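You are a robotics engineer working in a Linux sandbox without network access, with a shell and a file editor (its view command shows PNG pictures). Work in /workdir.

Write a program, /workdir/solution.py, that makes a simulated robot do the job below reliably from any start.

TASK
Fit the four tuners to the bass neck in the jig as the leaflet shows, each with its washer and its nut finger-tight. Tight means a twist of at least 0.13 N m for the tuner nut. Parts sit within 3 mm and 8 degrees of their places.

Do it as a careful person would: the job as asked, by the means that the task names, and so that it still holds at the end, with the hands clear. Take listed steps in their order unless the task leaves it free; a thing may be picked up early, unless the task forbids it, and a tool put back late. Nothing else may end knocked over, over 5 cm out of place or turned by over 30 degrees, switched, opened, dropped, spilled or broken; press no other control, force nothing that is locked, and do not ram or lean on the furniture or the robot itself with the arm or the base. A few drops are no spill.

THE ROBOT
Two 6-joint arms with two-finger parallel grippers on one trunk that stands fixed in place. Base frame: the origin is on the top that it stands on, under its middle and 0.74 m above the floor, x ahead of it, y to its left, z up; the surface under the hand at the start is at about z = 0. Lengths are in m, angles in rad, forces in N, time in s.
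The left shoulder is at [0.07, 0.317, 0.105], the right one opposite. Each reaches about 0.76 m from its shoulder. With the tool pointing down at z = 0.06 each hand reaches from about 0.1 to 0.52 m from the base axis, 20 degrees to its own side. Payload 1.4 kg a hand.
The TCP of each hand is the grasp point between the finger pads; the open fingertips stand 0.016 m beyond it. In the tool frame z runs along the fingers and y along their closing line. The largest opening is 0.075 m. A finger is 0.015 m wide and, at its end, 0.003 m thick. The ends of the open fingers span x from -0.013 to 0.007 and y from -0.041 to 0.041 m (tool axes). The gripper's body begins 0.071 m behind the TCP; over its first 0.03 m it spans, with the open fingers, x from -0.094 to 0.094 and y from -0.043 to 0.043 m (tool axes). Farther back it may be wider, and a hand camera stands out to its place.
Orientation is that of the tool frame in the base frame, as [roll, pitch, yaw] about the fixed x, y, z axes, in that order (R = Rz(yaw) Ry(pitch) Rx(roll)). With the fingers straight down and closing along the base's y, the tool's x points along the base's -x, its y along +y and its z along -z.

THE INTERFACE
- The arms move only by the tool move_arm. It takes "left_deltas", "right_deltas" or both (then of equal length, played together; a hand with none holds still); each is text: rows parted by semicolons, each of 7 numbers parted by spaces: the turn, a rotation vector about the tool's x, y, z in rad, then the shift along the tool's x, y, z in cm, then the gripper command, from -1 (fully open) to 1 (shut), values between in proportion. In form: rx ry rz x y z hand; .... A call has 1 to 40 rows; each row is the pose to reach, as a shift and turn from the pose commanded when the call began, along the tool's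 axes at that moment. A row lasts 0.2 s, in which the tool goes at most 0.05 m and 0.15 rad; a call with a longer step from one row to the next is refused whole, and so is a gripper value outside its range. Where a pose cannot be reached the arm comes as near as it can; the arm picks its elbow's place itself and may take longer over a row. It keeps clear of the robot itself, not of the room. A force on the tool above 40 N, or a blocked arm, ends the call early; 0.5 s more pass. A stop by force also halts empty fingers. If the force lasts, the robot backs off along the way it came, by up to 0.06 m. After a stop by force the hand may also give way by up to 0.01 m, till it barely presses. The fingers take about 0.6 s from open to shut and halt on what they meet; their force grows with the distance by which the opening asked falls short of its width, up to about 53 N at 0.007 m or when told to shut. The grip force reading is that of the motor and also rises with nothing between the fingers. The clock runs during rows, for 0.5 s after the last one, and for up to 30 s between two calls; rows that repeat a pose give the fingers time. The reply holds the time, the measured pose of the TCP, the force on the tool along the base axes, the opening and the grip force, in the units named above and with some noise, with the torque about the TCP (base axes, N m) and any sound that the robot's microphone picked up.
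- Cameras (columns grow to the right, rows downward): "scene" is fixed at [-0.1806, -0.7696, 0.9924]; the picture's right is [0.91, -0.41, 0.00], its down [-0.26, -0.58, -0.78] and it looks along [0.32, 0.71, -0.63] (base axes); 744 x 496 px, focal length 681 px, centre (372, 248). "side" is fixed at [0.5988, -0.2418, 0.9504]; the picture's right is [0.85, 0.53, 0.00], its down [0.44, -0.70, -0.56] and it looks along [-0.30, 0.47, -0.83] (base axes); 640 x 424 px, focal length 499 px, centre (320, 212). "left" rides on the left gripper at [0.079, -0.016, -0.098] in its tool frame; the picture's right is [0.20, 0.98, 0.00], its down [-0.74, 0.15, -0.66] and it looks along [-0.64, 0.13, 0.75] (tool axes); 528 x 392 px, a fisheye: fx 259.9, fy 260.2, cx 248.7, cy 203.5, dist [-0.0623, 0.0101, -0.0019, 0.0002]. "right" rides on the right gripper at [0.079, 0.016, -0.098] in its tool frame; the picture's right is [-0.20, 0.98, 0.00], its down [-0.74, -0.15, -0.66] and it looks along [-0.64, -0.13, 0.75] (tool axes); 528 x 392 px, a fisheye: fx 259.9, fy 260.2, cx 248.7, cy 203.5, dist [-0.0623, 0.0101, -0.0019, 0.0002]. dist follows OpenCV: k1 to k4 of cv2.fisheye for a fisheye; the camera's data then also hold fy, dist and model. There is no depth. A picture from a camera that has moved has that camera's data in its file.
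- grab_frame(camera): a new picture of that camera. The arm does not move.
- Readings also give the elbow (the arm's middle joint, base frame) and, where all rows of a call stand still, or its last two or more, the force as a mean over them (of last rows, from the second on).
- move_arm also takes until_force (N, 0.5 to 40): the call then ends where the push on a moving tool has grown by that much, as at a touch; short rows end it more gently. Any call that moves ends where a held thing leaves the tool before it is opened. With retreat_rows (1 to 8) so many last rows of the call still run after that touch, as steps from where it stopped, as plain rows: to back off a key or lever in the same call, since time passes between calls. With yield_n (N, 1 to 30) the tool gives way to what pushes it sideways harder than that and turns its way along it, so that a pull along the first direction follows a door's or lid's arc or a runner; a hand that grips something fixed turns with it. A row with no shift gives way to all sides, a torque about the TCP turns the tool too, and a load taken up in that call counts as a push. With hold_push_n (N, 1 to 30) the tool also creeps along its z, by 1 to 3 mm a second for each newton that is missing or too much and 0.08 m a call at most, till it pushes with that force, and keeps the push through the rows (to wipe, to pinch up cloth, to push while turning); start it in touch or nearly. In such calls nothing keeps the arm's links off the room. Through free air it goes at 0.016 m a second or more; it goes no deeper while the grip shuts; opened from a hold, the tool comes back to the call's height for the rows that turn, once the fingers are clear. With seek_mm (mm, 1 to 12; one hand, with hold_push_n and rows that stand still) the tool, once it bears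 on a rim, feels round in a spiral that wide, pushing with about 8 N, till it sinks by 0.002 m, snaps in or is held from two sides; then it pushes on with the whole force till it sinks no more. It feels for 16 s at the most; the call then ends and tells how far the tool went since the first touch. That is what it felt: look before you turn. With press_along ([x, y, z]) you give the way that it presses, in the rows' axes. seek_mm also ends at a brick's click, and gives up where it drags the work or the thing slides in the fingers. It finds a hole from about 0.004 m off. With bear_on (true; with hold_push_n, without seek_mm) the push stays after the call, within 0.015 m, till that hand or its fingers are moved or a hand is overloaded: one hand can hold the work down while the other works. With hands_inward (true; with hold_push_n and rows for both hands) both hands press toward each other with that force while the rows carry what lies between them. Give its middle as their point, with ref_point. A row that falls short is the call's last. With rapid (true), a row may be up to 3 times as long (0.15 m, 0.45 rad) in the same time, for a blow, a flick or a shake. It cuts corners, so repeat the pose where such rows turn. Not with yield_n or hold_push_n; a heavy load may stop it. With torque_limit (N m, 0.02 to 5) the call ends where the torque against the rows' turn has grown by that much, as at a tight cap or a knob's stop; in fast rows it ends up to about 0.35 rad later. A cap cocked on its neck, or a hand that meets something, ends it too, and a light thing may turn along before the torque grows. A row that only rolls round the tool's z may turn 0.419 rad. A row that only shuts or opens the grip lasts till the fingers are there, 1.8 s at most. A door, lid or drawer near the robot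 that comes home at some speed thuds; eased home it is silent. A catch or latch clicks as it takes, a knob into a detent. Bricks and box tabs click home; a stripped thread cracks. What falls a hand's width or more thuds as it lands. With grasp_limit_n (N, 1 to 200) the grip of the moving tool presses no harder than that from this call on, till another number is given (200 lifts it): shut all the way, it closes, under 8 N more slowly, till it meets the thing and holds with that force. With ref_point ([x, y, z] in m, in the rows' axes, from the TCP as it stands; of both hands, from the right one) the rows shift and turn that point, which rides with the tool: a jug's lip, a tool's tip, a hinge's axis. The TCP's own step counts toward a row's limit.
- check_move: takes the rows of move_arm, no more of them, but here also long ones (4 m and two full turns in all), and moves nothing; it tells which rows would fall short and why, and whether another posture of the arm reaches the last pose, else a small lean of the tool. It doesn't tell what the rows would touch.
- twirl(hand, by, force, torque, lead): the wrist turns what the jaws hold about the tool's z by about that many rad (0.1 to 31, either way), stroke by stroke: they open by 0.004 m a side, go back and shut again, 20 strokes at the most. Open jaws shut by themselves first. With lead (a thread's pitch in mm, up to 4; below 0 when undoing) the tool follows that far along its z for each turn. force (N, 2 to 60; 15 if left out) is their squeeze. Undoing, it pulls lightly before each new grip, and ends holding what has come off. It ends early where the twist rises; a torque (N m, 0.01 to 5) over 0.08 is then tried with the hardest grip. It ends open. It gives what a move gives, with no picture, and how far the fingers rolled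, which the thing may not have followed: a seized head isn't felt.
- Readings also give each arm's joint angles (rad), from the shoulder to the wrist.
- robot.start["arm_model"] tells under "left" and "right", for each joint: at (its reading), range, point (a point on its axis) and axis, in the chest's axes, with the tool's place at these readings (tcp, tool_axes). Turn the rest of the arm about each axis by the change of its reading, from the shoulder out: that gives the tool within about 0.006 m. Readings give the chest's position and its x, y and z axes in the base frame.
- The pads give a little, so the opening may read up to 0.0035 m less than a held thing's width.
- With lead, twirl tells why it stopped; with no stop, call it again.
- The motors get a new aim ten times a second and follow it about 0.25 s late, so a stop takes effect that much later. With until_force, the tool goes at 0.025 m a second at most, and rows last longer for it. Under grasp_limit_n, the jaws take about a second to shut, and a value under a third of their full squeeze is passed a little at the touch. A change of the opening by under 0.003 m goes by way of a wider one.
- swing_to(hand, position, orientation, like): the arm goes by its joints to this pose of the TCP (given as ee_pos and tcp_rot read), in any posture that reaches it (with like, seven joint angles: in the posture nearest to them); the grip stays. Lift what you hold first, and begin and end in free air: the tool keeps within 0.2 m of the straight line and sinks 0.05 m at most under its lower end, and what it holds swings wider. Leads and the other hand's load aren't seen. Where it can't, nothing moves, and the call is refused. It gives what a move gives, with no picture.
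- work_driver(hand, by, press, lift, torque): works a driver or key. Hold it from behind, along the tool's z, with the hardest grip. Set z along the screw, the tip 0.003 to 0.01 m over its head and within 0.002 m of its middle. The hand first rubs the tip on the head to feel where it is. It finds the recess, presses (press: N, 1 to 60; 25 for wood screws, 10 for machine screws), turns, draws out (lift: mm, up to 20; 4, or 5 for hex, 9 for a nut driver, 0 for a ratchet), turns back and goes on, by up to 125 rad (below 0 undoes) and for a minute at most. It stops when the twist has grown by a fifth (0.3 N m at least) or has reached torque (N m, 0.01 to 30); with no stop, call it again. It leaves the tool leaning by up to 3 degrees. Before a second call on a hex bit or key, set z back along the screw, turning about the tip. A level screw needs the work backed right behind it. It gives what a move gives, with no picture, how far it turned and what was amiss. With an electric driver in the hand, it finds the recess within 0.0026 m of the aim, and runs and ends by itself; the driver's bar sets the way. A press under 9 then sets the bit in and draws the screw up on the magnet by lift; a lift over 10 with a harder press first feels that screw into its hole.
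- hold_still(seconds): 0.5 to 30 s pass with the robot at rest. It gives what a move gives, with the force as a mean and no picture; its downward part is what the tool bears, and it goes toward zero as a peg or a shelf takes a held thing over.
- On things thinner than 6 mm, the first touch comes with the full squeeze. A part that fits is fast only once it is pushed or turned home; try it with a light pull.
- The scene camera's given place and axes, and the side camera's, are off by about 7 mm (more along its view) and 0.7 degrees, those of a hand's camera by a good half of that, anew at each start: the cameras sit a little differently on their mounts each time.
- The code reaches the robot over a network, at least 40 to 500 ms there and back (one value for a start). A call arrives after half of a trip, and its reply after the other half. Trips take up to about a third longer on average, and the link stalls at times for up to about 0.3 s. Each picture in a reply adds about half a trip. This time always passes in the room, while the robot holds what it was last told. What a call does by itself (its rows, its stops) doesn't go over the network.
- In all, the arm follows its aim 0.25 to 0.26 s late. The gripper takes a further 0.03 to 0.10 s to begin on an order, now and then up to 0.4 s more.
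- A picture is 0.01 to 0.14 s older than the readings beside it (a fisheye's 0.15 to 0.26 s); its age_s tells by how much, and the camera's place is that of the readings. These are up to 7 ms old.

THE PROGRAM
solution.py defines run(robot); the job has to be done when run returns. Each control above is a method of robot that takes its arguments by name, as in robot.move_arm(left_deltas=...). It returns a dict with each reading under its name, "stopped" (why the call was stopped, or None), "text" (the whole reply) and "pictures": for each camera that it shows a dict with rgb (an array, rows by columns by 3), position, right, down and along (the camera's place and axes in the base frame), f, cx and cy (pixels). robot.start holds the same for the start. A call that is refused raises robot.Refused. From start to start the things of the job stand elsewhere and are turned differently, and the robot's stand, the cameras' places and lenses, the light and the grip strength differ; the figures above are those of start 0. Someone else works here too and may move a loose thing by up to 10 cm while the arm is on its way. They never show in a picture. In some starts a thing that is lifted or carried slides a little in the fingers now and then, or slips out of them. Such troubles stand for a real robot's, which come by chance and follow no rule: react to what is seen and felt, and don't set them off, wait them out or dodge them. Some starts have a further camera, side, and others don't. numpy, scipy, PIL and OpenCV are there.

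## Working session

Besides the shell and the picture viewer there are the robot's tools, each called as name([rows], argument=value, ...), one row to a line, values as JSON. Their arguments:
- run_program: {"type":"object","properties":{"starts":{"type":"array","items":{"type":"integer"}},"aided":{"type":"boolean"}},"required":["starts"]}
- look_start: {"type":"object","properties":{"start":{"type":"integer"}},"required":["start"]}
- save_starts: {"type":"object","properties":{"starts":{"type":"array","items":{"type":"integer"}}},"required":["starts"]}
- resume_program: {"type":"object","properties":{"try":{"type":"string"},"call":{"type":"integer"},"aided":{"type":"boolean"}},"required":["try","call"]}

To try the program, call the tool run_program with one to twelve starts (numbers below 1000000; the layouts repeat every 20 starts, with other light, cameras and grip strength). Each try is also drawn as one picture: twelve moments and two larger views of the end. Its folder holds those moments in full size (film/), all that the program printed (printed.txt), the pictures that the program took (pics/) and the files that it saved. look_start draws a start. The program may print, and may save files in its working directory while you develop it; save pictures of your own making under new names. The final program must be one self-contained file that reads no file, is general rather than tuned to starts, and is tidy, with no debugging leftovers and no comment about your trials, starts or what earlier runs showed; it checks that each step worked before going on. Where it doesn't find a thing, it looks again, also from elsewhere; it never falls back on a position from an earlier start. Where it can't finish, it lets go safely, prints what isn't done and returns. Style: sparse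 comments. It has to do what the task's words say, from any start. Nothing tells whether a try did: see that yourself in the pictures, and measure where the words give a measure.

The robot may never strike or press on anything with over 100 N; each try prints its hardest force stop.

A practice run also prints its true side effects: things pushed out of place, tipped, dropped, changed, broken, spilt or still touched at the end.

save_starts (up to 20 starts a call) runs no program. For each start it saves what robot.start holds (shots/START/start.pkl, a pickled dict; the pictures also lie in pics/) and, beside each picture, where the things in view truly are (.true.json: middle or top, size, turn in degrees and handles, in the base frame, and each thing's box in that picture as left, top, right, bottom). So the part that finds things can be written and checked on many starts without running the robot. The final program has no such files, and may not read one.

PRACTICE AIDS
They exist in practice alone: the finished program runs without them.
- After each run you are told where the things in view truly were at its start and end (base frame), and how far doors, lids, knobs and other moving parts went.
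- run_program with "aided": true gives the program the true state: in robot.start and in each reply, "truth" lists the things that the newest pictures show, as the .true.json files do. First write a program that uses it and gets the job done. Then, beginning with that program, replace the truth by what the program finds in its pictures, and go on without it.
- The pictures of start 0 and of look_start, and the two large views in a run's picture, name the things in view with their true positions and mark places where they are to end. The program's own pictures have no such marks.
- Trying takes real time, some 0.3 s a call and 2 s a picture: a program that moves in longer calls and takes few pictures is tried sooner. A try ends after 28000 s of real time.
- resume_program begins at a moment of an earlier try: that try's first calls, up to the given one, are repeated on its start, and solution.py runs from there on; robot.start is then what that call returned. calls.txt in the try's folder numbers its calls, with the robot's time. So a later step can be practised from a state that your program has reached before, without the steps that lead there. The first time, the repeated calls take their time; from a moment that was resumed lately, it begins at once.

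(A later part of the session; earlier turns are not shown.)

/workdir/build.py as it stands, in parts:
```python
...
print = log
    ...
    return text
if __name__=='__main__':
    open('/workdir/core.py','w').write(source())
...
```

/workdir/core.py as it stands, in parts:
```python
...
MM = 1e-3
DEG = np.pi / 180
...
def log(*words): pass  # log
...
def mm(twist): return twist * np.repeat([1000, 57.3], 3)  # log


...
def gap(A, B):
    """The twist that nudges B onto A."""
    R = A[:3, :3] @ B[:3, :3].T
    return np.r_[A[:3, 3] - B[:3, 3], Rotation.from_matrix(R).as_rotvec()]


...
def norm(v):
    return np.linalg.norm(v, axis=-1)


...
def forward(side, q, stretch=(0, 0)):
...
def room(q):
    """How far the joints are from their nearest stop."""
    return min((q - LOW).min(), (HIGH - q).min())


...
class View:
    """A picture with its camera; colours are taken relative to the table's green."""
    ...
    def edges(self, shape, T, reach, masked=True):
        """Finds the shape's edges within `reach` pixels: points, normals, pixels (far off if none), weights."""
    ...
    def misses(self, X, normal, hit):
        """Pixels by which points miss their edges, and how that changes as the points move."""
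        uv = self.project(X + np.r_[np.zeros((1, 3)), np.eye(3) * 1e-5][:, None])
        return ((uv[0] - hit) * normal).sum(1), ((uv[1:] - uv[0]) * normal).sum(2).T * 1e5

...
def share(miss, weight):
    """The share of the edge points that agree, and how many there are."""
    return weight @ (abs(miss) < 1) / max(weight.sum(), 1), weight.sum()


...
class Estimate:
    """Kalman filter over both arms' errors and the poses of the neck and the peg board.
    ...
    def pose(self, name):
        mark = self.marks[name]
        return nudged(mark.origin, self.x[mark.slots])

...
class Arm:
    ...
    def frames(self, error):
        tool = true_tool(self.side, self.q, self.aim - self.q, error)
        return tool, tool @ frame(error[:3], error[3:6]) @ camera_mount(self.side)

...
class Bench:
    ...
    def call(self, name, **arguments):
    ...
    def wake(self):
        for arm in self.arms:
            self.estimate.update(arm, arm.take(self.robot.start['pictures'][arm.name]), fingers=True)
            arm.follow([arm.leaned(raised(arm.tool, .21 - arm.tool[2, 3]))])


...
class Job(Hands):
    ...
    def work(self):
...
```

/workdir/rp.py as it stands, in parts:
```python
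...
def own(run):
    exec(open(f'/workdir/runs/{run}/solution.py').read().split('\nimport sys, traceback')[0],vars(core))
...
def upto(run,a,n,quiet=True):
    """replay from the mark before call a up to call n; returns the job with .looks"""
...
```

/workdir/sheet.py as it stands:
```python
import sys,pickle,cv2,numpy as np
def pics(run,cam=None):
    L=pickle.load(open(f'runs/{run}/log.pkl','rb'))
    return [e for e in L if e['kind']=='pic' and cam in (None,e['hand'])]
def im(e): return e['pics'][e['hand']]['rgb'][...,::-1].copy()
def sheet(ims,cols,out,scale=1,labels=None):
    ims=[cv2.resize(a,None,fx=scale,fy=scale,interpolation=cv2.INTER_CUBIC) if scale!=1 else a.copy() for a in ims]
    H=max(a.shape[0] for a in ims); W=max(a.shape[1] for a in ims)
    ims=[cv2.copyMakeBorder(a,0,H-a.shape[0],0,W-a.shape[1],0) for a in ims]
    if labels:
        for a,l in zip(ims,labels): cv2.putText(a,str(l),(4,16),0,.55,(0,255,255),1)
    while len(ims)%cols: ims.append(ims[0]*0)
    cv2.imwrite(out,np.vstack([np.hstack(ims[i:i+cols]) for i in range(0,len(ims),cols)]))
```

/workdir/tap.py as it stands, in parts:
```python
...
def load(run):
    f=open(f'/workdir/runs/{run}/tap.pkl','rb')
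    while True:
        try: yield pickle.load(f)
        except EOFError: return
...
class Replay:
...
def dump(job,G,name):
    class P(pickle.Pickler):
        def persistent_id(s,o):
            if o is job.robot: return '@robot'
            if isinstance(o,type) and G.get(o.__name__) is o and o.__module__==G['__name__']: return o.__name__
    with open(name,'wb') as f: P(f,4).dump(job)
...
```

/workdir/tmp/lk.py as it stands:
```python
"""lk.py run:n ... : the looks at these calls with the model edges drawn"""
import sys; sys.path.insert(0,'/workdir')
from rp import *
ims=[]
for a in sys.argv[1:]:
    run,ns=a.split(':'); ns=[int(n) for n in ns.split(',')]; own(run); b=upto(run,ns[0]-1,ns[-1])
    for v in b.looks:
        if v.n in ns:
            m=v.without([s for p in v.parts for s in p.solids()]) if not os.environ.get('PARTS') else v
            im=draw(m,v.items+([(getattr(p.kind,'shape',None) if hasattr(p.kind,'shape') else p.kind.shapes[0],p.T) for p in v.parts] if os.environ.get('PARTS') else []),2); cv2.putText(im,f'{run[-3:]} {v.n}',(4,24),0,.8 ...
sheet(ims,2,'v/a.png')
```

View /workdir/v/a.png

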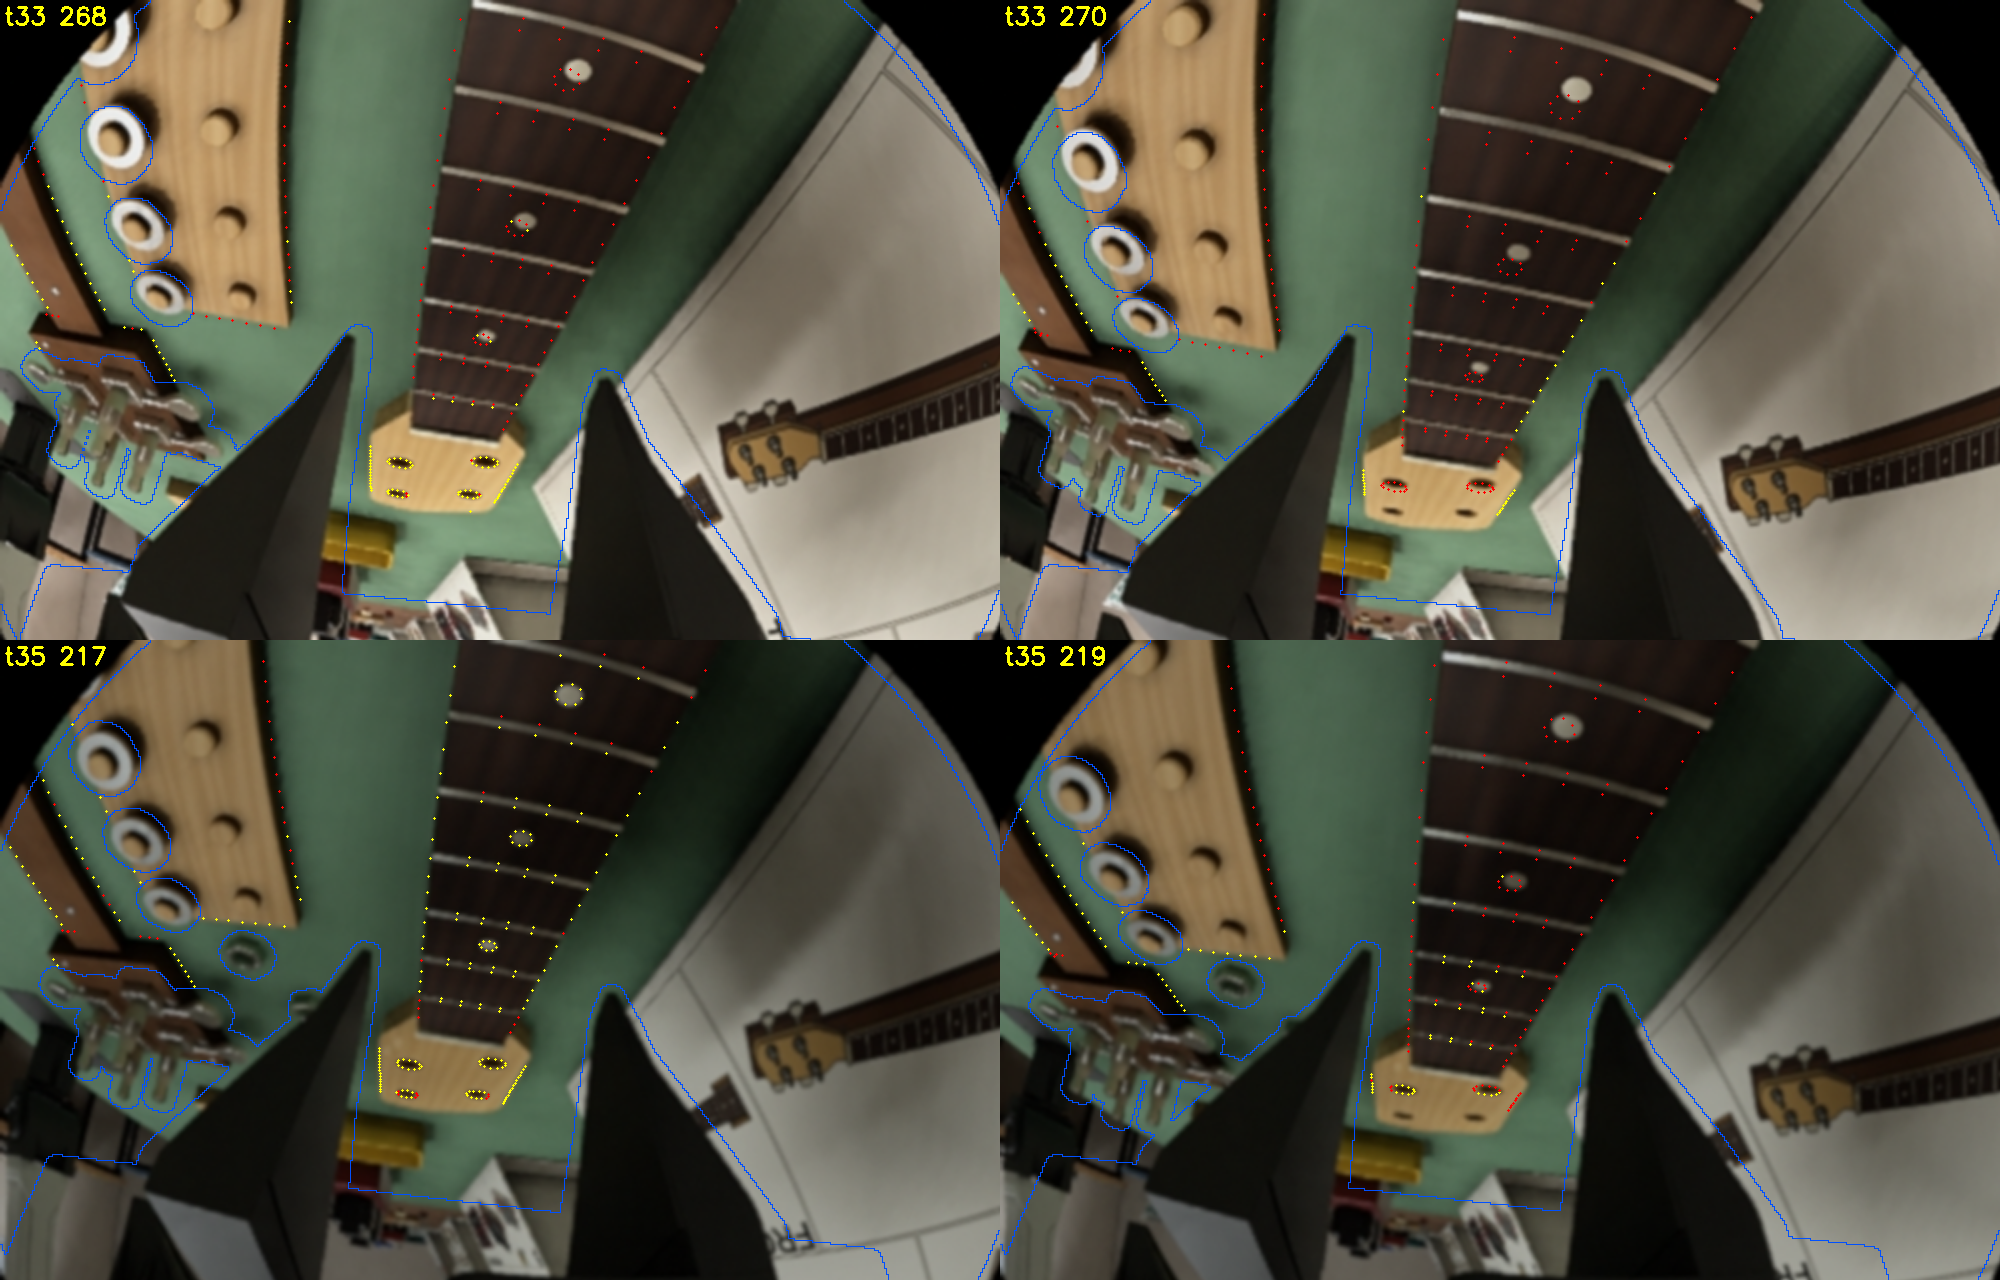

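```bash
cd /workdir; cat tmp/mv.py; python tmp/mv.py 019_start28 100 116 left; grep -n "" runs/019_start29/log.txt | grep -vE "look " | sed -n '/\[11[0-9] /,/\[17[0-9] /p' | cut -c1-170 | head -60; PARTS=1 python tmp/lk.py 019_start33:42,44,46,48,50,52
```

```text
import sys; sys.path.insert(0,'/workdir')
import tap,numpy as np
np.set_printoptions(precision=4,suppress=True,linewidth=190)
run=sys.argv[1]; a,b=int(sys.argv[2]),int(sys.argv[3]); side=sys.argv[4]
for i,(n,kw,r) in enumerate(tap.load(run)):
    if a<=i<=b and not isinstance(r,str):
        p=r.get('pictures',{}).get(side)
        rows=kw.get(side+'_deltas','')
        print(i,n,len(rows.split(';')),r.get('time_s'),np.array(r.get(side+'_ee_pos',[])),np.array(r.get(side+'_joint angles',[])),r.get(side+'_force'),(np.array(p['position']),p['age_s']) if p else '')
    if i>b: break
100 move_arm 1 231.4 [0.3349 0.2798 0.2005] [0.084 0.061 0.    1.445 1.459 1.587 0.   ] [-0.9, 0.1, 0.5] 
101 move_arm 12 234.7 [0.4807 0.4386 0.0829] [-0.314  0.707  0.     1.018  1.234  1.59   0.03 ] [5.0, 0.7, 1.0] 
102 grab_frame 1 None [] [] None (array([0.3973, 0.3903, 0.1648]), 0.254)
103 move_arm 9 237.9 [0.4822 0.4397 0.0428] [-0.314  0.698  0.     1.194  1.054  1.59   0.023] [1.6, -0.5, 1.6] 
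104 move_arm 15 241.8 [0.4828 0.4393 0.0416] [-0.316  0.703  0.     1.187  1.058  1.587  0.024] [0.6, -0.8, 1.1] 
105 move_arm 15 245.6 [0.4831 0.4397 0.0395] [-0.314  0.707  0.     1.192  1.051  1.588  0.03 ] [-0.7, -1.7, 1.1] 
106 move_arm 15 249.5 [0.483  0.4398 0.0388] [-0.316  0.707  0.     1.194  1.049  1.587  0.028] [-0.9, -1.9, -0.4] 
107 move_arm 6 251.8 [0.4835 0.439  0.1054] [-0.314  0.723  0.     0.902  1.325  1.587  0.028] [-4.3, -2.1, -2.4] 
108 hold_still 1 253.1 [0.4835 0.439  0.1054] [-0.314  0.723  0.     0.901  1.325  1.587  0.028] [-4.3, -1.7, -2.4] 
109 swing_to 1 257.9 [0.4834 0.439  0.1055] [-0.314  0.724  0.     0.901  1.325  1.587  0.028] [-4.1, -1.0, -1.5] 
110 move_arm 11 261.0 [0.4812 0.4464 0.0824] [-0.318  0.719  0.     1.002  1.239  1.576 -0.157] [3.0, 1.0, 0.0] 
111 grab_frame 1 None [] [] None (array([0.3908, 0.4121, 0.1639]), 0.234)
112 move_arm 9 264.2 [0.4791 0.4461 0.0331] [-0.318  0.716  0.     1.203  1.045  1.578 -0.157] [-1.4, -0.6, -0.6] 
113 move_arm 15 268.1 [0.4801 0.4466 0.0344] [-0.318  0.712  0.     1.203  1.042  1.576 -0.157] [2.4, 0.7, 1.1] 
114 move_arm 15 271.9 [0.4794 0.4456 0.0347] [-0.318  0.712  0.     1.201  1.047  1.571 -0.164] [-0.3, -0.2, -0.3] 
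115 move_arm 15 275.8 [0.4811 0.446  0.04  ] [-0.318  0.707  0.     1.192  1.054  1.569 -0.162] [1.1, 0.3, -0.4] 
116 move_arm 1 277.0 [0.4812 0.4457 0.04  ] [-0.318  0.707  0.     1.192  1.054  1.567 -0.162] [0.1, -0.2, -0.2] 
83:[110 245]  settle [0.9 0.6 0.1] [ 0.5  1.4  1.  -1.5  1.3  0.8]
84:[114 255]  home 3 -1 [-0.2  0.5 -1.  -0.1 -0.4 -0.3] [1.9 1.4 1. ]
85:[117 259] MARK seat_tuner
86:[117 259] shift tuner left 0.3 [292.6 316.5   0. ] 0
88:[120 270]  confirm tuner 0.82 [ 0.4 -0.7 -0.   0.   0.   1. ]
89:[121 272]  down [ 0.1 -0.8  0.7] [0.7 0.1 1. ]
90:[122 274]  grip tuner 12.5 [ 0.  -1.   0.8] [0.4 0.7 1.2]
92:[124 276]  hold 0.82 [-0.  -0.1  0.1 -0.6  1.  -0.2] 12.5
93:[124 276]  to [170.  90.   0.]
94:[125 278] stopped in row 8 (left hand): the held thing left the tool; the commanded pose is now the measured one stopped in row 8 (left hand): the held thing left the 
95:[125 278] Trouble: the left arm stopped: stopped in row 8 (left hand): the held thing left the tool; the commanded pose is now the measured one.
96:[128 282] MARK recover
97:[128 282] seek [291.4 258.   85.2]
101:[136 297] MARK seek
102:[136 297] parts W[340 -73  16] W[340 -33  16] W[340   7  16] W[341  47  16] T[422 378  27] N[ 372 -132    4] N[269 198  13] N[239  73  13] N[295 -55   3] T[278 316  2
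103:[136 297] shift tuner left 0.34 [278.4 316.3  -0. ] 0
105:[138 302]  confirm tuner 0.85 [-0.2 -0.5 -0.   0.   0.   0.3]
106:[139 305]  down [ 1.8 -0.2  0.7] [-0.1 -0.6  1.6]
107:[140 306]  grip tuner 12.8 [ 1.6 -0.   0.7] [-0.1 -0.2  0.8]
109:[142 308]  hold 0.75 [-0.7 -0.3 -0.  -0.4  1.1 -0.5] 12.8
110:[142 308]  to [170.  90.   0.]
112:[144 314]  hold 0.84 [ 0.9  0.3  0.   0.5 -1.4 -0.4] 12.8
113:[145 316]  put [ 0.1 -0.7  0.6] [0.8 1.  0.7]
114:[147 319] fetch tuner right 0.57 [169.2  89.    0. ] 0
116:[150 329]  confirm tuner 0.89 [ 0.3 -0.1 -0.   0.   0.  -0.6]
117:[151 332]  down [-6.9 -2.4  0.3] [1.4 0.1 0.3]
118:[152 336]  settle [-5.9 -2.6 -0.5] [ 3.9 -2.   5.5 -4.   1.5 -0.4]
119:[153 340]  settle [-5.1 -3.1 -2.3] [ 6.7 -5.5  9.5 -7.1  2.7 -0.7]
120:[154 343]  settle [-5.1 -3.1 -2.6] [ 9.3 -8.3 13.5 -9.4  3.7  0.5]
121:[154 343] Trouble: the fingers do not get down round a tuner.
122:[156 347] MARK recover
123:[156 347] fetch tuner right 0.77 [169.5  88.9  -0. ] 0
125:[159 351]  confirm tuner 0.7 [ 0.4 -0.4 -0.   0.   0.   0.2]
126:[160 354]  down [2.3 1.2 2.7] [0.4 0.4 1.4]
127:[161 358]  settle [ 1.8 -1.3 -0.8] [ 6.2 -4.7  9.5 -5.4  2.3 -0.9]
128:[162 359]  grip tuner 12.7 [ 2.4 -1.  -1.1] [0.6 1.5 0.1]
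130:[164 361]  hold 0.95 [ 0.   0.1  0.  -0.2  0.9 -0.2] 12.7
132:[166 365]  hold 0.81 [ 0.2 -0.3 -0.1  0.4  0.1  0.2] 12.7
133:[167 370]  settle [ 0.2 -0.8  1.3] [-0.3 -0.1  1.5  1.1  0.5 -0.1]
134:[171 380]  home 2 -1 [ 0.4  0.8 -0.6 -0.2 -0.3  0.2] [0.7 1.5 1. ]
```

View /workdir/v/a.png

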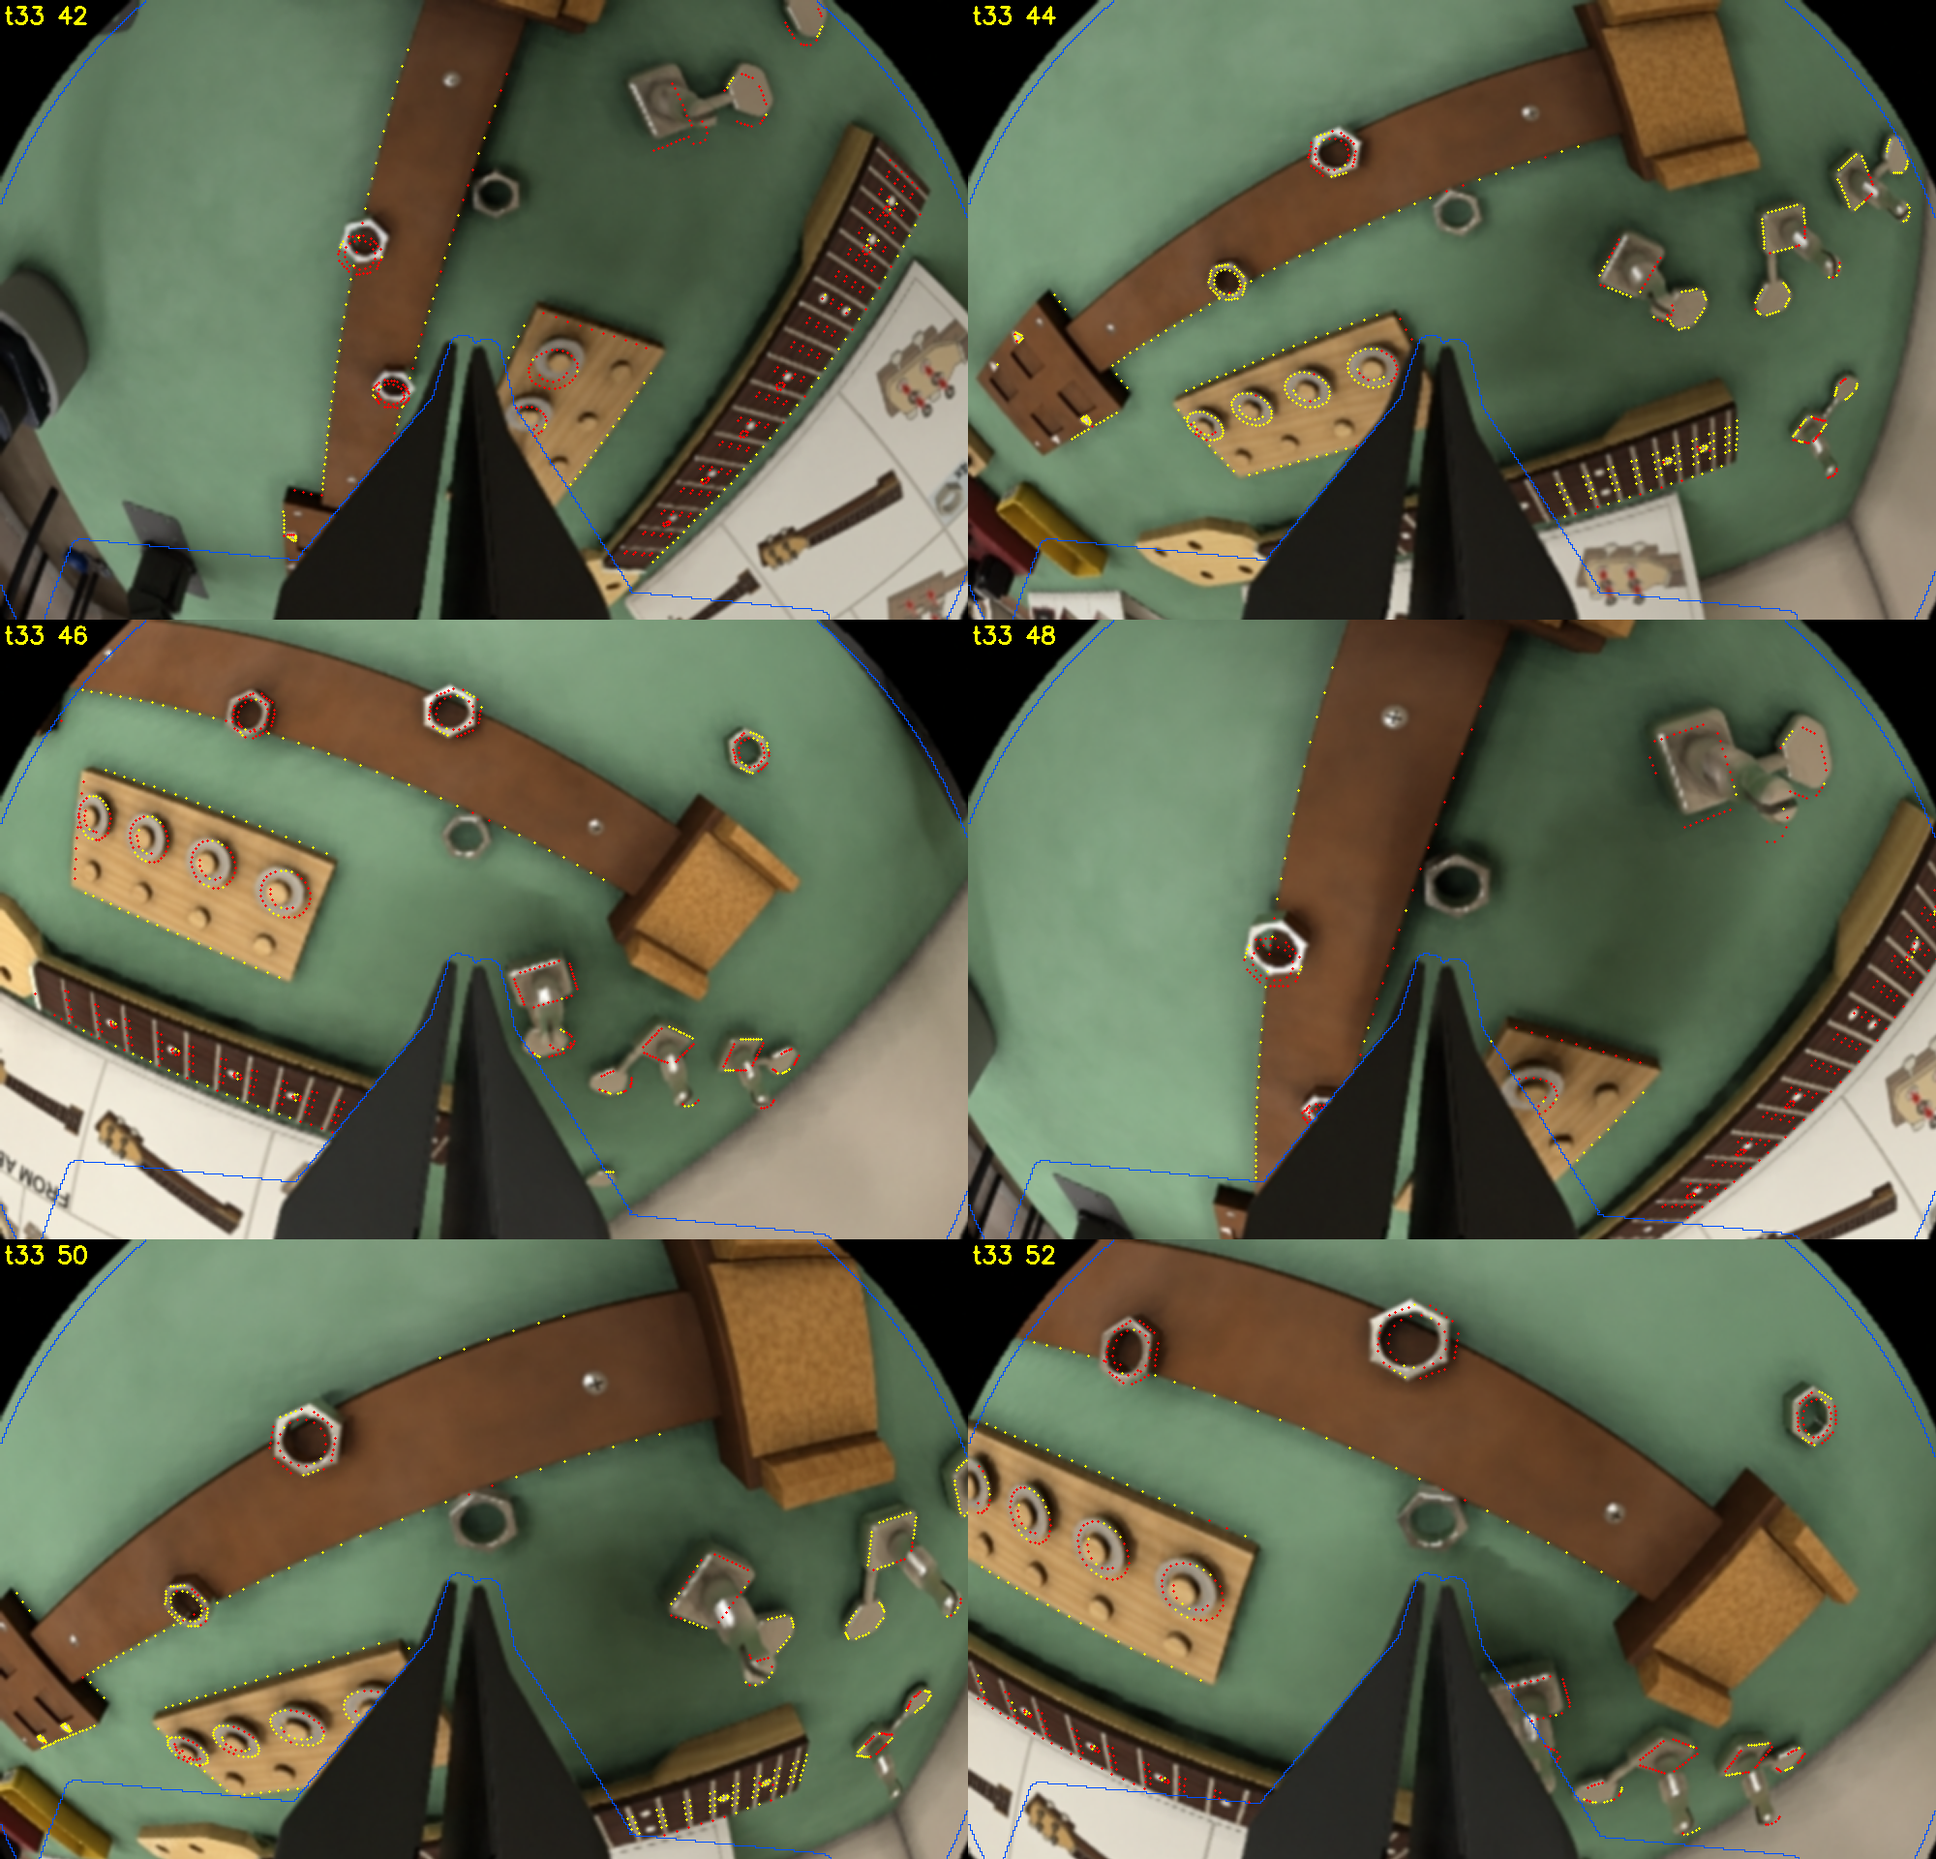

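```bash
cd /workdir; cat > tmp/off.py <<'E'
"""off.py run a b side: aim minus reading at each move"""
import sys; sys.path.insert(0,'/workdir')
from rp import *
run,a,n,side=sys.argv[1],int(sys.argv[2]),int(sys.argv[3]),sys.argv[4]; own(run)
play=core.Arm.play
def p(s,path,**k):
    r=play(s,path,**k)
    if s.name==side: print(s.job.robot.n,len(path),'miss',(forward(s.side,s.q)[:3,3]-forward(s.side,s.aim)[:3,3])/MM,'dq',(s.q-s.aim)/MM,'q',s.aim/DEG,'room',round(min(room(q) for q in path),2))
    return r
core.Arm.play=p; upto(run,a,n)
E
python tmp/off.py 019_start28 34 104 left
cat > tmp/ev.py <<'E'
"""dump the estimator's inputs"""
import sys; sys.path.insert(0,'/workdir')
from rp import *
for run in sys.argv[1:]:
    own(run); E=[]; C=core.Estimate; o={k:getattr(C,k) for k in ('moved','place','update')}
    def moved(s,arm,t): E.append(('moved',arm.side,t)); return o['moved'](s,arm,t)
    def place(s,name,T,shape,*a): E.append(('place',name,T,shape,a)); return o['place'](s,name,T,shape,*a)
    def update(s,arm,view,**k):
        E.append(('update',arm.job.robot.n,arm.side,arm.q.copy(),arm.aim.copy(),arm.width,{n:m.shape is not None for n,m in s.marks.items()},dict(T=view.T,rgb=view.raw,clear=view.clear.copy(),focal=view.focal,centre=view.centre,dist=view.dist),k)); return o['update'](s,arm,view,**k)
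    C.moved,C.place,C.update=moved,place,update; vi=core.View.__init__
    def init(s,p): vi(s,p); s.raw=p['rgb']
    core.View.__init__=init
    import re; n=int(re.findall(r'^\[(\d+) \d+\] MARK fit_washer',open(f'runs/{run}/log.txt').read(),re.M)[1]); 
    R=tap.Replay(run); b=core.Job(R); core.print=core.log=lambda *a,**k:None
    def mk(j,w):
        j.call('hold_still',seconds=.5)
        if R.n>=n: raise tap.End
    core.mark=mk
    try: b.wake(); b.work()
    except tap.End: pass
    pickle.dump(E,open(f'tmp/ev_{run[-2:]}.pkl','wb')); print(run,R.n,n,sum(e[0]=='update' for e in E))
E
(python tmp/ev.py 019_start33 019_start35 019_start29 &  python tmp/ev.py 019_start36 019_start37 019_start34; wait)
```

```text
34 12 miss [0.7 0.5 5.1] dq [ -5.1  -9.1 -10.2  10.3  -5.   -1.2] q [20.8 16.9 95.  67.9 90.5  4.1] room 0.07
36 9 miss [ 1.2 -0.2  5.2] dq [ -3.8 -12.7  -6.3   7.3  -5.3   0.9] q [ 20.8  19.3 103.2  57.3  90.6   4.2] room 0.37
37 1 miss [ 1.2 -0.3  5. ] dq [ -3.2 -14.2  -3.9   4.3  -5.1  -0.5] q [ 20.8  19.3 103.2  57.3  90.6   4.2] room 0.54
38 5 miss [-1.4  1.1 -7.9] dq [ -6.4  17.3  12.3 -11.4  -8.6  -1. ] q [20.9 17.  99.3 61.9 90.8  4.1] room 0.45
40 15 miss [0.9 0.  3.3] dq [ -3.9 -10.   -4.6   5.7  -1.1  -1.9] q [ 59.7   1.3 117.6  59.9  89.5   4.6] room 0.38
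42 6 miss [0.7 0.1 3.4] dq [-5.6 -9.6 -5.4  9.2 -3.   3.9] q [ 60.2   3.  121.7  54.1  89.8   4.3] room 0.5
43 1 miss [0.5 0.1 2.9] dq [ -3.4 -10.1  -2.9   6.4  -0.9   4.1] q [ 60.2   3.  121.7  54.1  89.8   4.3] room 0.59
44 6 miss [-0.9  1.2 -4.1] dq [-0.4  9.3  9.  -4.9 -1.7 -1.5] q [ 59.7  -0.9 112.7  65.8  89.7   4.4] room 0.39
45 15 miss [-1.2 -1.7 -0.2] dq [ 2.3 -5.6  6.7 -2.3 -7.7 -2.4] q [ 4.7  4.  82.3 84.1 91.  -0.4] room 0.07
72 10 miss [ 0.6 -0.3  4. ] dq [ 1.3 -9.  -7.1  6.6  0.3 -0.3] q [ -3.6  10.1 103.4  66.3  90.9  -0.1] room 0.08
74 9 miss [ 1.1 -0.6  3.6] dq [ 2.2 -6.4 -8.3  8.7 -0.4 -0.2] q [ -3.7  12.9 111.5  55.4  90.9  -0. ] room 0.4
75 1 miss [ 1.4 -0.5  3.4] dq [ 3.3 -6.9 -7.2  6.1  1.6 -1.1] q [ -3.7  12.9 111.5  55.4  90.9  -0. ] room 0.57
76 5 miss [-1.8 -0.7 -6.5] dq [  3.1  12.7  13.8 -12.4   0.7  -2.6] q [ -3.8  10.4 107.6  60.2  90.8   0. ] room 0.48
78 19 miss [ 1.  -1.   3.2] dq [-3.2 -7.6 -6.8  4.5 -2.5 -1.5] q [ 61.5   1.7 117.4  60.   89.9  -4. ] room 0.42
80 6 miss [ 0.3 -1.2  2.2] dq [-4.  -2.2 -7.6  5.9 -5.8  5.7] q [ 63.    2.3 121.5  54.7  91.1  -4.4] room 0.5
81 1 miss [-0.1 -1.4  2.1] dq [-0.6 -2.3 -7.1  5.3 -3.8  5.1] q [ 63.    2.3 121.5  54.7  91.1  -4.4] room 0.58
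82 6 miss [-0.5  1.5 -4.2] dq [-2.1  5.  13.  -9.2 -1.9 -2.2] q [ 62.8  -0.9 112.7  65.6  90.8  -4.2] room 0.39
83 17 miss [-4.3 -0.3 -0.1] dq [  4.7 -12.3  13.5   3.3   1.3  -9.4] q [ 4.7  4.  82.3 83.4 90.8  0.4] room 0.04
101 12 miss [ 0.7 -4.8 -6.9] dq [ 7.2 20.  -6.5  7.7 -9.7 -0.3] q [-18.4  39.4  58.7  70.3  91.5   1.8] room 0.08
103 9 miss [ 1.1 -4.3  7.6] dq [  8.1 -13.3  -7.9  13.5  -6.5  -6.4] q [-18.5  40.8  68.7  59.8  91.5   1.7] room 0.33
104 15 miss [ 0.7 -5.   1.9] dq [  7.4  -3.8  -1.1   6.  -11.3  -5.2] q [-18.5  40.5  68.2  60.1  91.5   1.7] room 0.47
105 15 miss [ 1.4 -6.4  1. ] dq [ 10.4  -2.1  -0.5   3.9 -12.7  -4.3] q [-18.6  40.6  68.3  60.   91.8   1.9] room 0.47
106 15 miss [ 2.  -8.1  0.7] dq [ 12.3  -1.8   0.2   3.4 -18.5  -6.2] q [-18.8  40.7  68.3  60.   92.    1.9] room 0.47
107 6 miss [ 0.7 -4.3  2. ] dq [  5.5 -14.4  16.5 -10.4 -12.1  -4.6] q [-18.3  42.3  50.7  76.4  91.5   1.8] room 0.2
110 11 miss [ 0.7 -3.6 -5.7] dq [ 8.5 15.8 -3.9  4.3  2.2  6. ] q [-18.6  40.2  57.7  70.7  90.2  -9.3] room 0.2
019_start36 155 275 42
019_start37 312 312 73
019_start34 279 279 64
019_start33 496 496 156
019_start35 340 342 85
019_start29 231 337 59
```

```bash
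cd /workdir; cat > tmp/ev2.py <<'E'
import sys,time; sys.path.insert(0,'/workdir')
from viz import *
import core
np.set_printoptions(precision=1,suppress=True,linewidth=190)
def mk(d):
    v=View(dict(position=d['T'][:3,3],right=d['T'][:3,0],down=d['T'][:3,1],along=d['T'][:3,2],f=d['focal'][0],fy=d['focal'][1],cx=d['centre'][0],cy=d['centre'][1],dist=d['dist'],model='fisheye',rgb=d['rgb'])); v.clear=d['clear']; return v
class A(Arm):
    def __init__(s,side): s.side=side; s.slots=slice(0,30) if side>0 else slice(30,60)
def go(s,verbose=False):
    est=Estimate(); arms={1:A(1),-1:A(-1)}; R=[]; t=time.time(); shapes={}
    for e in pickle.load(open(f'/workdir/tmp/ev_{s}.pkl','rb')):
        if e[0]=='moved': est.moved(arms[e[1]],e[2])
        elif e[0]=='place': est.place(e[1],e[2],e[3],*e[4]); shapes[e[1]]=e[3]
        else:
            _,n,side,q,aim,w,on,d,k=e; arm=arms[side]; arm.q,arm.aim,arm.width=q,aim,w; v=mk(d)
            for name,m in est.marks.items(): m.shape=shapes.get(name) if on[name] else None
            T0=arm.frames(est.x[arm.slots])[0]; ag=est.update(arm,v,**k); T1=arm.frames(est.x[arm.slots])[0]
            if k.get('fingers'): continue
            good=seen=0; per={}
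            for name,m in est.marks.items():
                if m.shape is not None:
                    X,nn,hit,w=v.edges(m.shape,est.pose(name),2.5)
                    if len(X): sh=share(v.misses(X,nn,hit)[0],w); good+=sh[0]*sh[1]; seen+=sh[1]; per[name]=round(float(sh[0]),2)
            if seen>8: R.append((side,good/seen,norm(gap(T1,T0)[:3])/MM,len(v.missed)))
            if verbose: print(n,side,per,v.missed or '',mm(gap(T1,T0)),round(q[5]/DEG))
    R=np.array(R); o=f'{s} {time.time()-t:.0f}s'
    for side in (1,-1): r=R[R[:,0]==side][3:]; o+=f' | {side}: n{len(r)} share {r[:,1].mean():.3f} <.7:{(r[:,1]<.7).sum()} jump {np.median(r[:,2]):.2f}/{np.percentile(r[:,2],90):.2f} missed {r[:,3].sum():.0f}'
    print(o,flush=True)
if __name__=='__main__':
    for s in sys.argv[1:]:
        if s!='v': go(s,'v' in sys.argv)
E
cat > tmp/evall.sh <<'E'
export OMP_NUM_THREADS=1 OPENBLAS_NUM_THREADS=1
python /workdir/tmp/ev2.py 33 36 29 & python /workdir/tmp/ev2.py 35 37 34; wait
E
python build.py; sh tmp/evall.sh; python tmp/ev2.py 33 v | grep " -1 " | head -40
```

```text
35 8s | 1: n41 share 0.918 <.7:1 jump 0.36/0.75 missed 1 | -1: n34 share 0.861 <.7:4 jump 0.34/1.14 missed 6
37 5s | 1: n38 share 0.908 <.7:3 jump 0.38/0.85 missed 2 | -1: n23 share 0.904 <.7:1 jump 0.48/0.90 missed 2
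33 15s | 1: n75 share 0.940 <.7:1 jump 0.35/0.68 missed 3 | -1: n70 share 0.852 <.7:11 jump 0.45/1.30 missed 8
34 5s | 1: n39 share 0.948 <.7:0 jump 0.40/0.90 missed 2 | -1: n15 share 0.888 <.7:1 jump 0.42/0.82 missed 0
36 6s | 1: n17 share 0.945 <.7:0 jump 0.51/1.06 missed 0 | -1: n15 share 0.834 <.7:2 jump 0.69/1.10 missed 2
29 4s | 1: n28 share 0.958 <.7:0 jump 0.48/1.26 missed 0 | -1: n21 share 0.853 <.7:1 jump 0.31/0.73 missed 1
22 -1 {'jig': 0.96, 'neck': 0.93, 'board': 1.0}  [ 1.7  0.7 -8.4  2.3 -3.1 -3.3] 28
24 -1 {'jig': 0.93, 'neck': 0.98, 'board': 0.97}  [-1.5  1.7 -0.5 -0.3  0.3 -0. ] 24
26 -1 {'jig': 0.76, 'neck': 0.0, 'board': 0.72}  [-0.8  1.6 -1.7  0.2  0.1  0.1] 46
28 -1 {'jig': 0.79, 'neck': 0.97, 'board': 0.96}  [ 0.2  1.9  0.8 -0.1  0.   0.1] 21
30 -1 {'jig': 0.91, 'neck': 0.98, 'board': 1.0}  [ 1.3 -0.3  1.2 -0.2 -0.1 -0.1] 4
32 -1 {'neck': 0.96, 'board': 0.94}  [ 0.4 -0.5  0.4 -0.  -0.   0. ] 0
35 -1 {'jig': 0.68, 'neck': 0.18, 'board': 0.93} {'neck'} [-1.   0.6  1.1 -0.1  0.2 -0. ] -46
42 -1 {'jig': 0.83, 'neck': 0.35, 'board': 0.92} {'neck'} [ 0.  -0.2  0.  -0.   0.1 -0. ] -39
44 -1 {'jig': 0.96, 'neck': 0.92, 'board': 0.95}  [ 0.2 -1.1  0.7 -0.1 -0.1 -0.2] 4
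46 -1 {'jig': 0.93, 'neck': 0.32, 'board': 0.79} {'neck'} [-0.4  0.1 -0.1 -0.   0.1 -0. ] 47
48 -1 {'jig': 0.8, 'neck': 0.11, 'board': 0.86} {'neck'} [ 0.7 -0.2  0.2 -0.1 -0.1  0.1] -37
50 -1 {'jig': 0.97, 'neck': 0.92, 'board': 1.0}  [ 0.6 -1.   1.  -0.  -0.1 -0.1] 4
52 -1 {'jig': 0.96, 'neck': 0.19, 'board': 1.0} {'neck'} [-0.4 -0.  -0.   0.  -0.1 -0. ] 47
54 -1 {'jig': 0.91, 'neck': 0.85, 'board': 1.0}  [-0.3 -1.8  0.9 -0.1 -0.1 -0.4] -36
56 -1 {'jig': 0.96, 'neck': 1.0, 'board': 1.0}  [ 0.5  0.1  0.5  0.  -0.1  0.1] 5
58 -1 {'jig': 0.96, 'neck': 0.64, 'board': 0.9}  [-0.7  0.6 -0.2  0.1  0.1  0. ] 45
60 -1 {'jig': 0.97, 'neck': 0.0, 'board': 0.98}  [-1.3 -0.5 -0.1  0.   0.1 -0.2] -34
62 -1 {'jig': 0.94, 'board': 0.81}  [ 0.4 -0.1  0.7 -0.1 -0.   0. ] 4
64 -1 {'jig': 0.77}  [ 0.   0.2 -0.   0.   0.   0. ] 43
88 -1 {'jig': 0.93, 'neck': 0.97, 'board': 0.99}  [ 0.2  0.5 -0.   0.  -0.   0. ] 22
90 -1 {'jig': 0.79, 'neck': 0.0, 'board': 0.81}  [ 0.3  0.1 -0.1  0.  -0.   0.1] 43
92 -1 {'jig': 0.9, 'neck': 0.96, 'board': 0.91}  [ 0.6  0.2  0.2 -0.1 -0.1  0.1] 18
94 -1 {'jig': 0.92, 'neck': 0.97, 'board': 1.0}  [-0.3  0.  -0.2  0.   0.1  0. ] -3
96 -1 {'neck': 0.97, 'board': 0.87}  [-0.2 -1.   0.2 -0.   0.  -0.1] -4
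99 -1 {'jig': 0.98, 'neck': 0.83, 'board': 1.0}  [ 0.3  0.2  0.1 -0.  -0.1  0.1] 0
103 -1 {'jig': 0.96, 'neck': 0.0, 'board': 0.97}  [ 0.6 -0.2  0.1 -0.  -0.1 -0. ] 0
105 -1 {'jig': 0.99, 'neck': 0.8, 'board': 1.0}  [ 0.2 -0.1  0.2  0.  -0.  -0. ] -3
130 -1 {'jig': 0.95, 'neck': 0.85, 'board': 0.88}  [-0.  -0.1  0.  -0.   0.  -0. ] 3
134 -1 {'jig': 0.46, 'neck': 0.79, 'board': 0.6}  [-0.  -0.1  0.1 -0.  -0.  -0. ] 3
136 -1 {'jig': 0.99, 'neck': 0.79, 'board': 1.0}  [ 0.5 -0.2  0.5 -0.1 -0.1  0. ] 2
161 -1 {'jig': 0.8, 'neck': 0.81, 'board': 0.3}  [-0.2  0.2 -0.2  0.   0.1  0. ] -1
165 -1 {'jig': 0.0, 'neck': 0.77}  [ 0.  -0.1  0.1  0.  -0.  -0. ] -1
167 -1 {'jig': 0.87, 'neck': 0.8, 'board': 1.0}  [ 0.3  0.2  0.1  0.  -0.   0.1] 13
192 -1 {'neck': 0.89}  [ 0.3 -1.1  1.2 -0.  -0.2 -0.1] 4
197 -1 {'neck': 0.97}  [ 0.2  0.   0.3  0.  -0.1  0. ] 4
199 -1 {'jig': 1.0, 'neck': 1.0, 'board': 1.0}  [ 0.3 -0.2  0.4 -0.1 -0.1  0. ] 3
249 -1 {'jig': 1.0, 'board': 0.99}  [ 0.1  0.   0.2 -0.  -0.   0. ] 26
253 -1 {'jig': 1.0, 'board': 0.98}  [ 0.4 -0.   0.1 -0.  -0.1  0. ] 26
268 -1 {'jig': 0.95, 'neck': 0.54, 'board': 0.22} {'board'} [-0.9 -1.1  0.6 -0.1 -0.1 -0.1] -49
270 -1 {'jig': 0.75, 'neck': 0.34, 'board': 0.02} {'board', 'neck'} [-0.1  0.1  0.1  0.   0.   0. ] -49
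```

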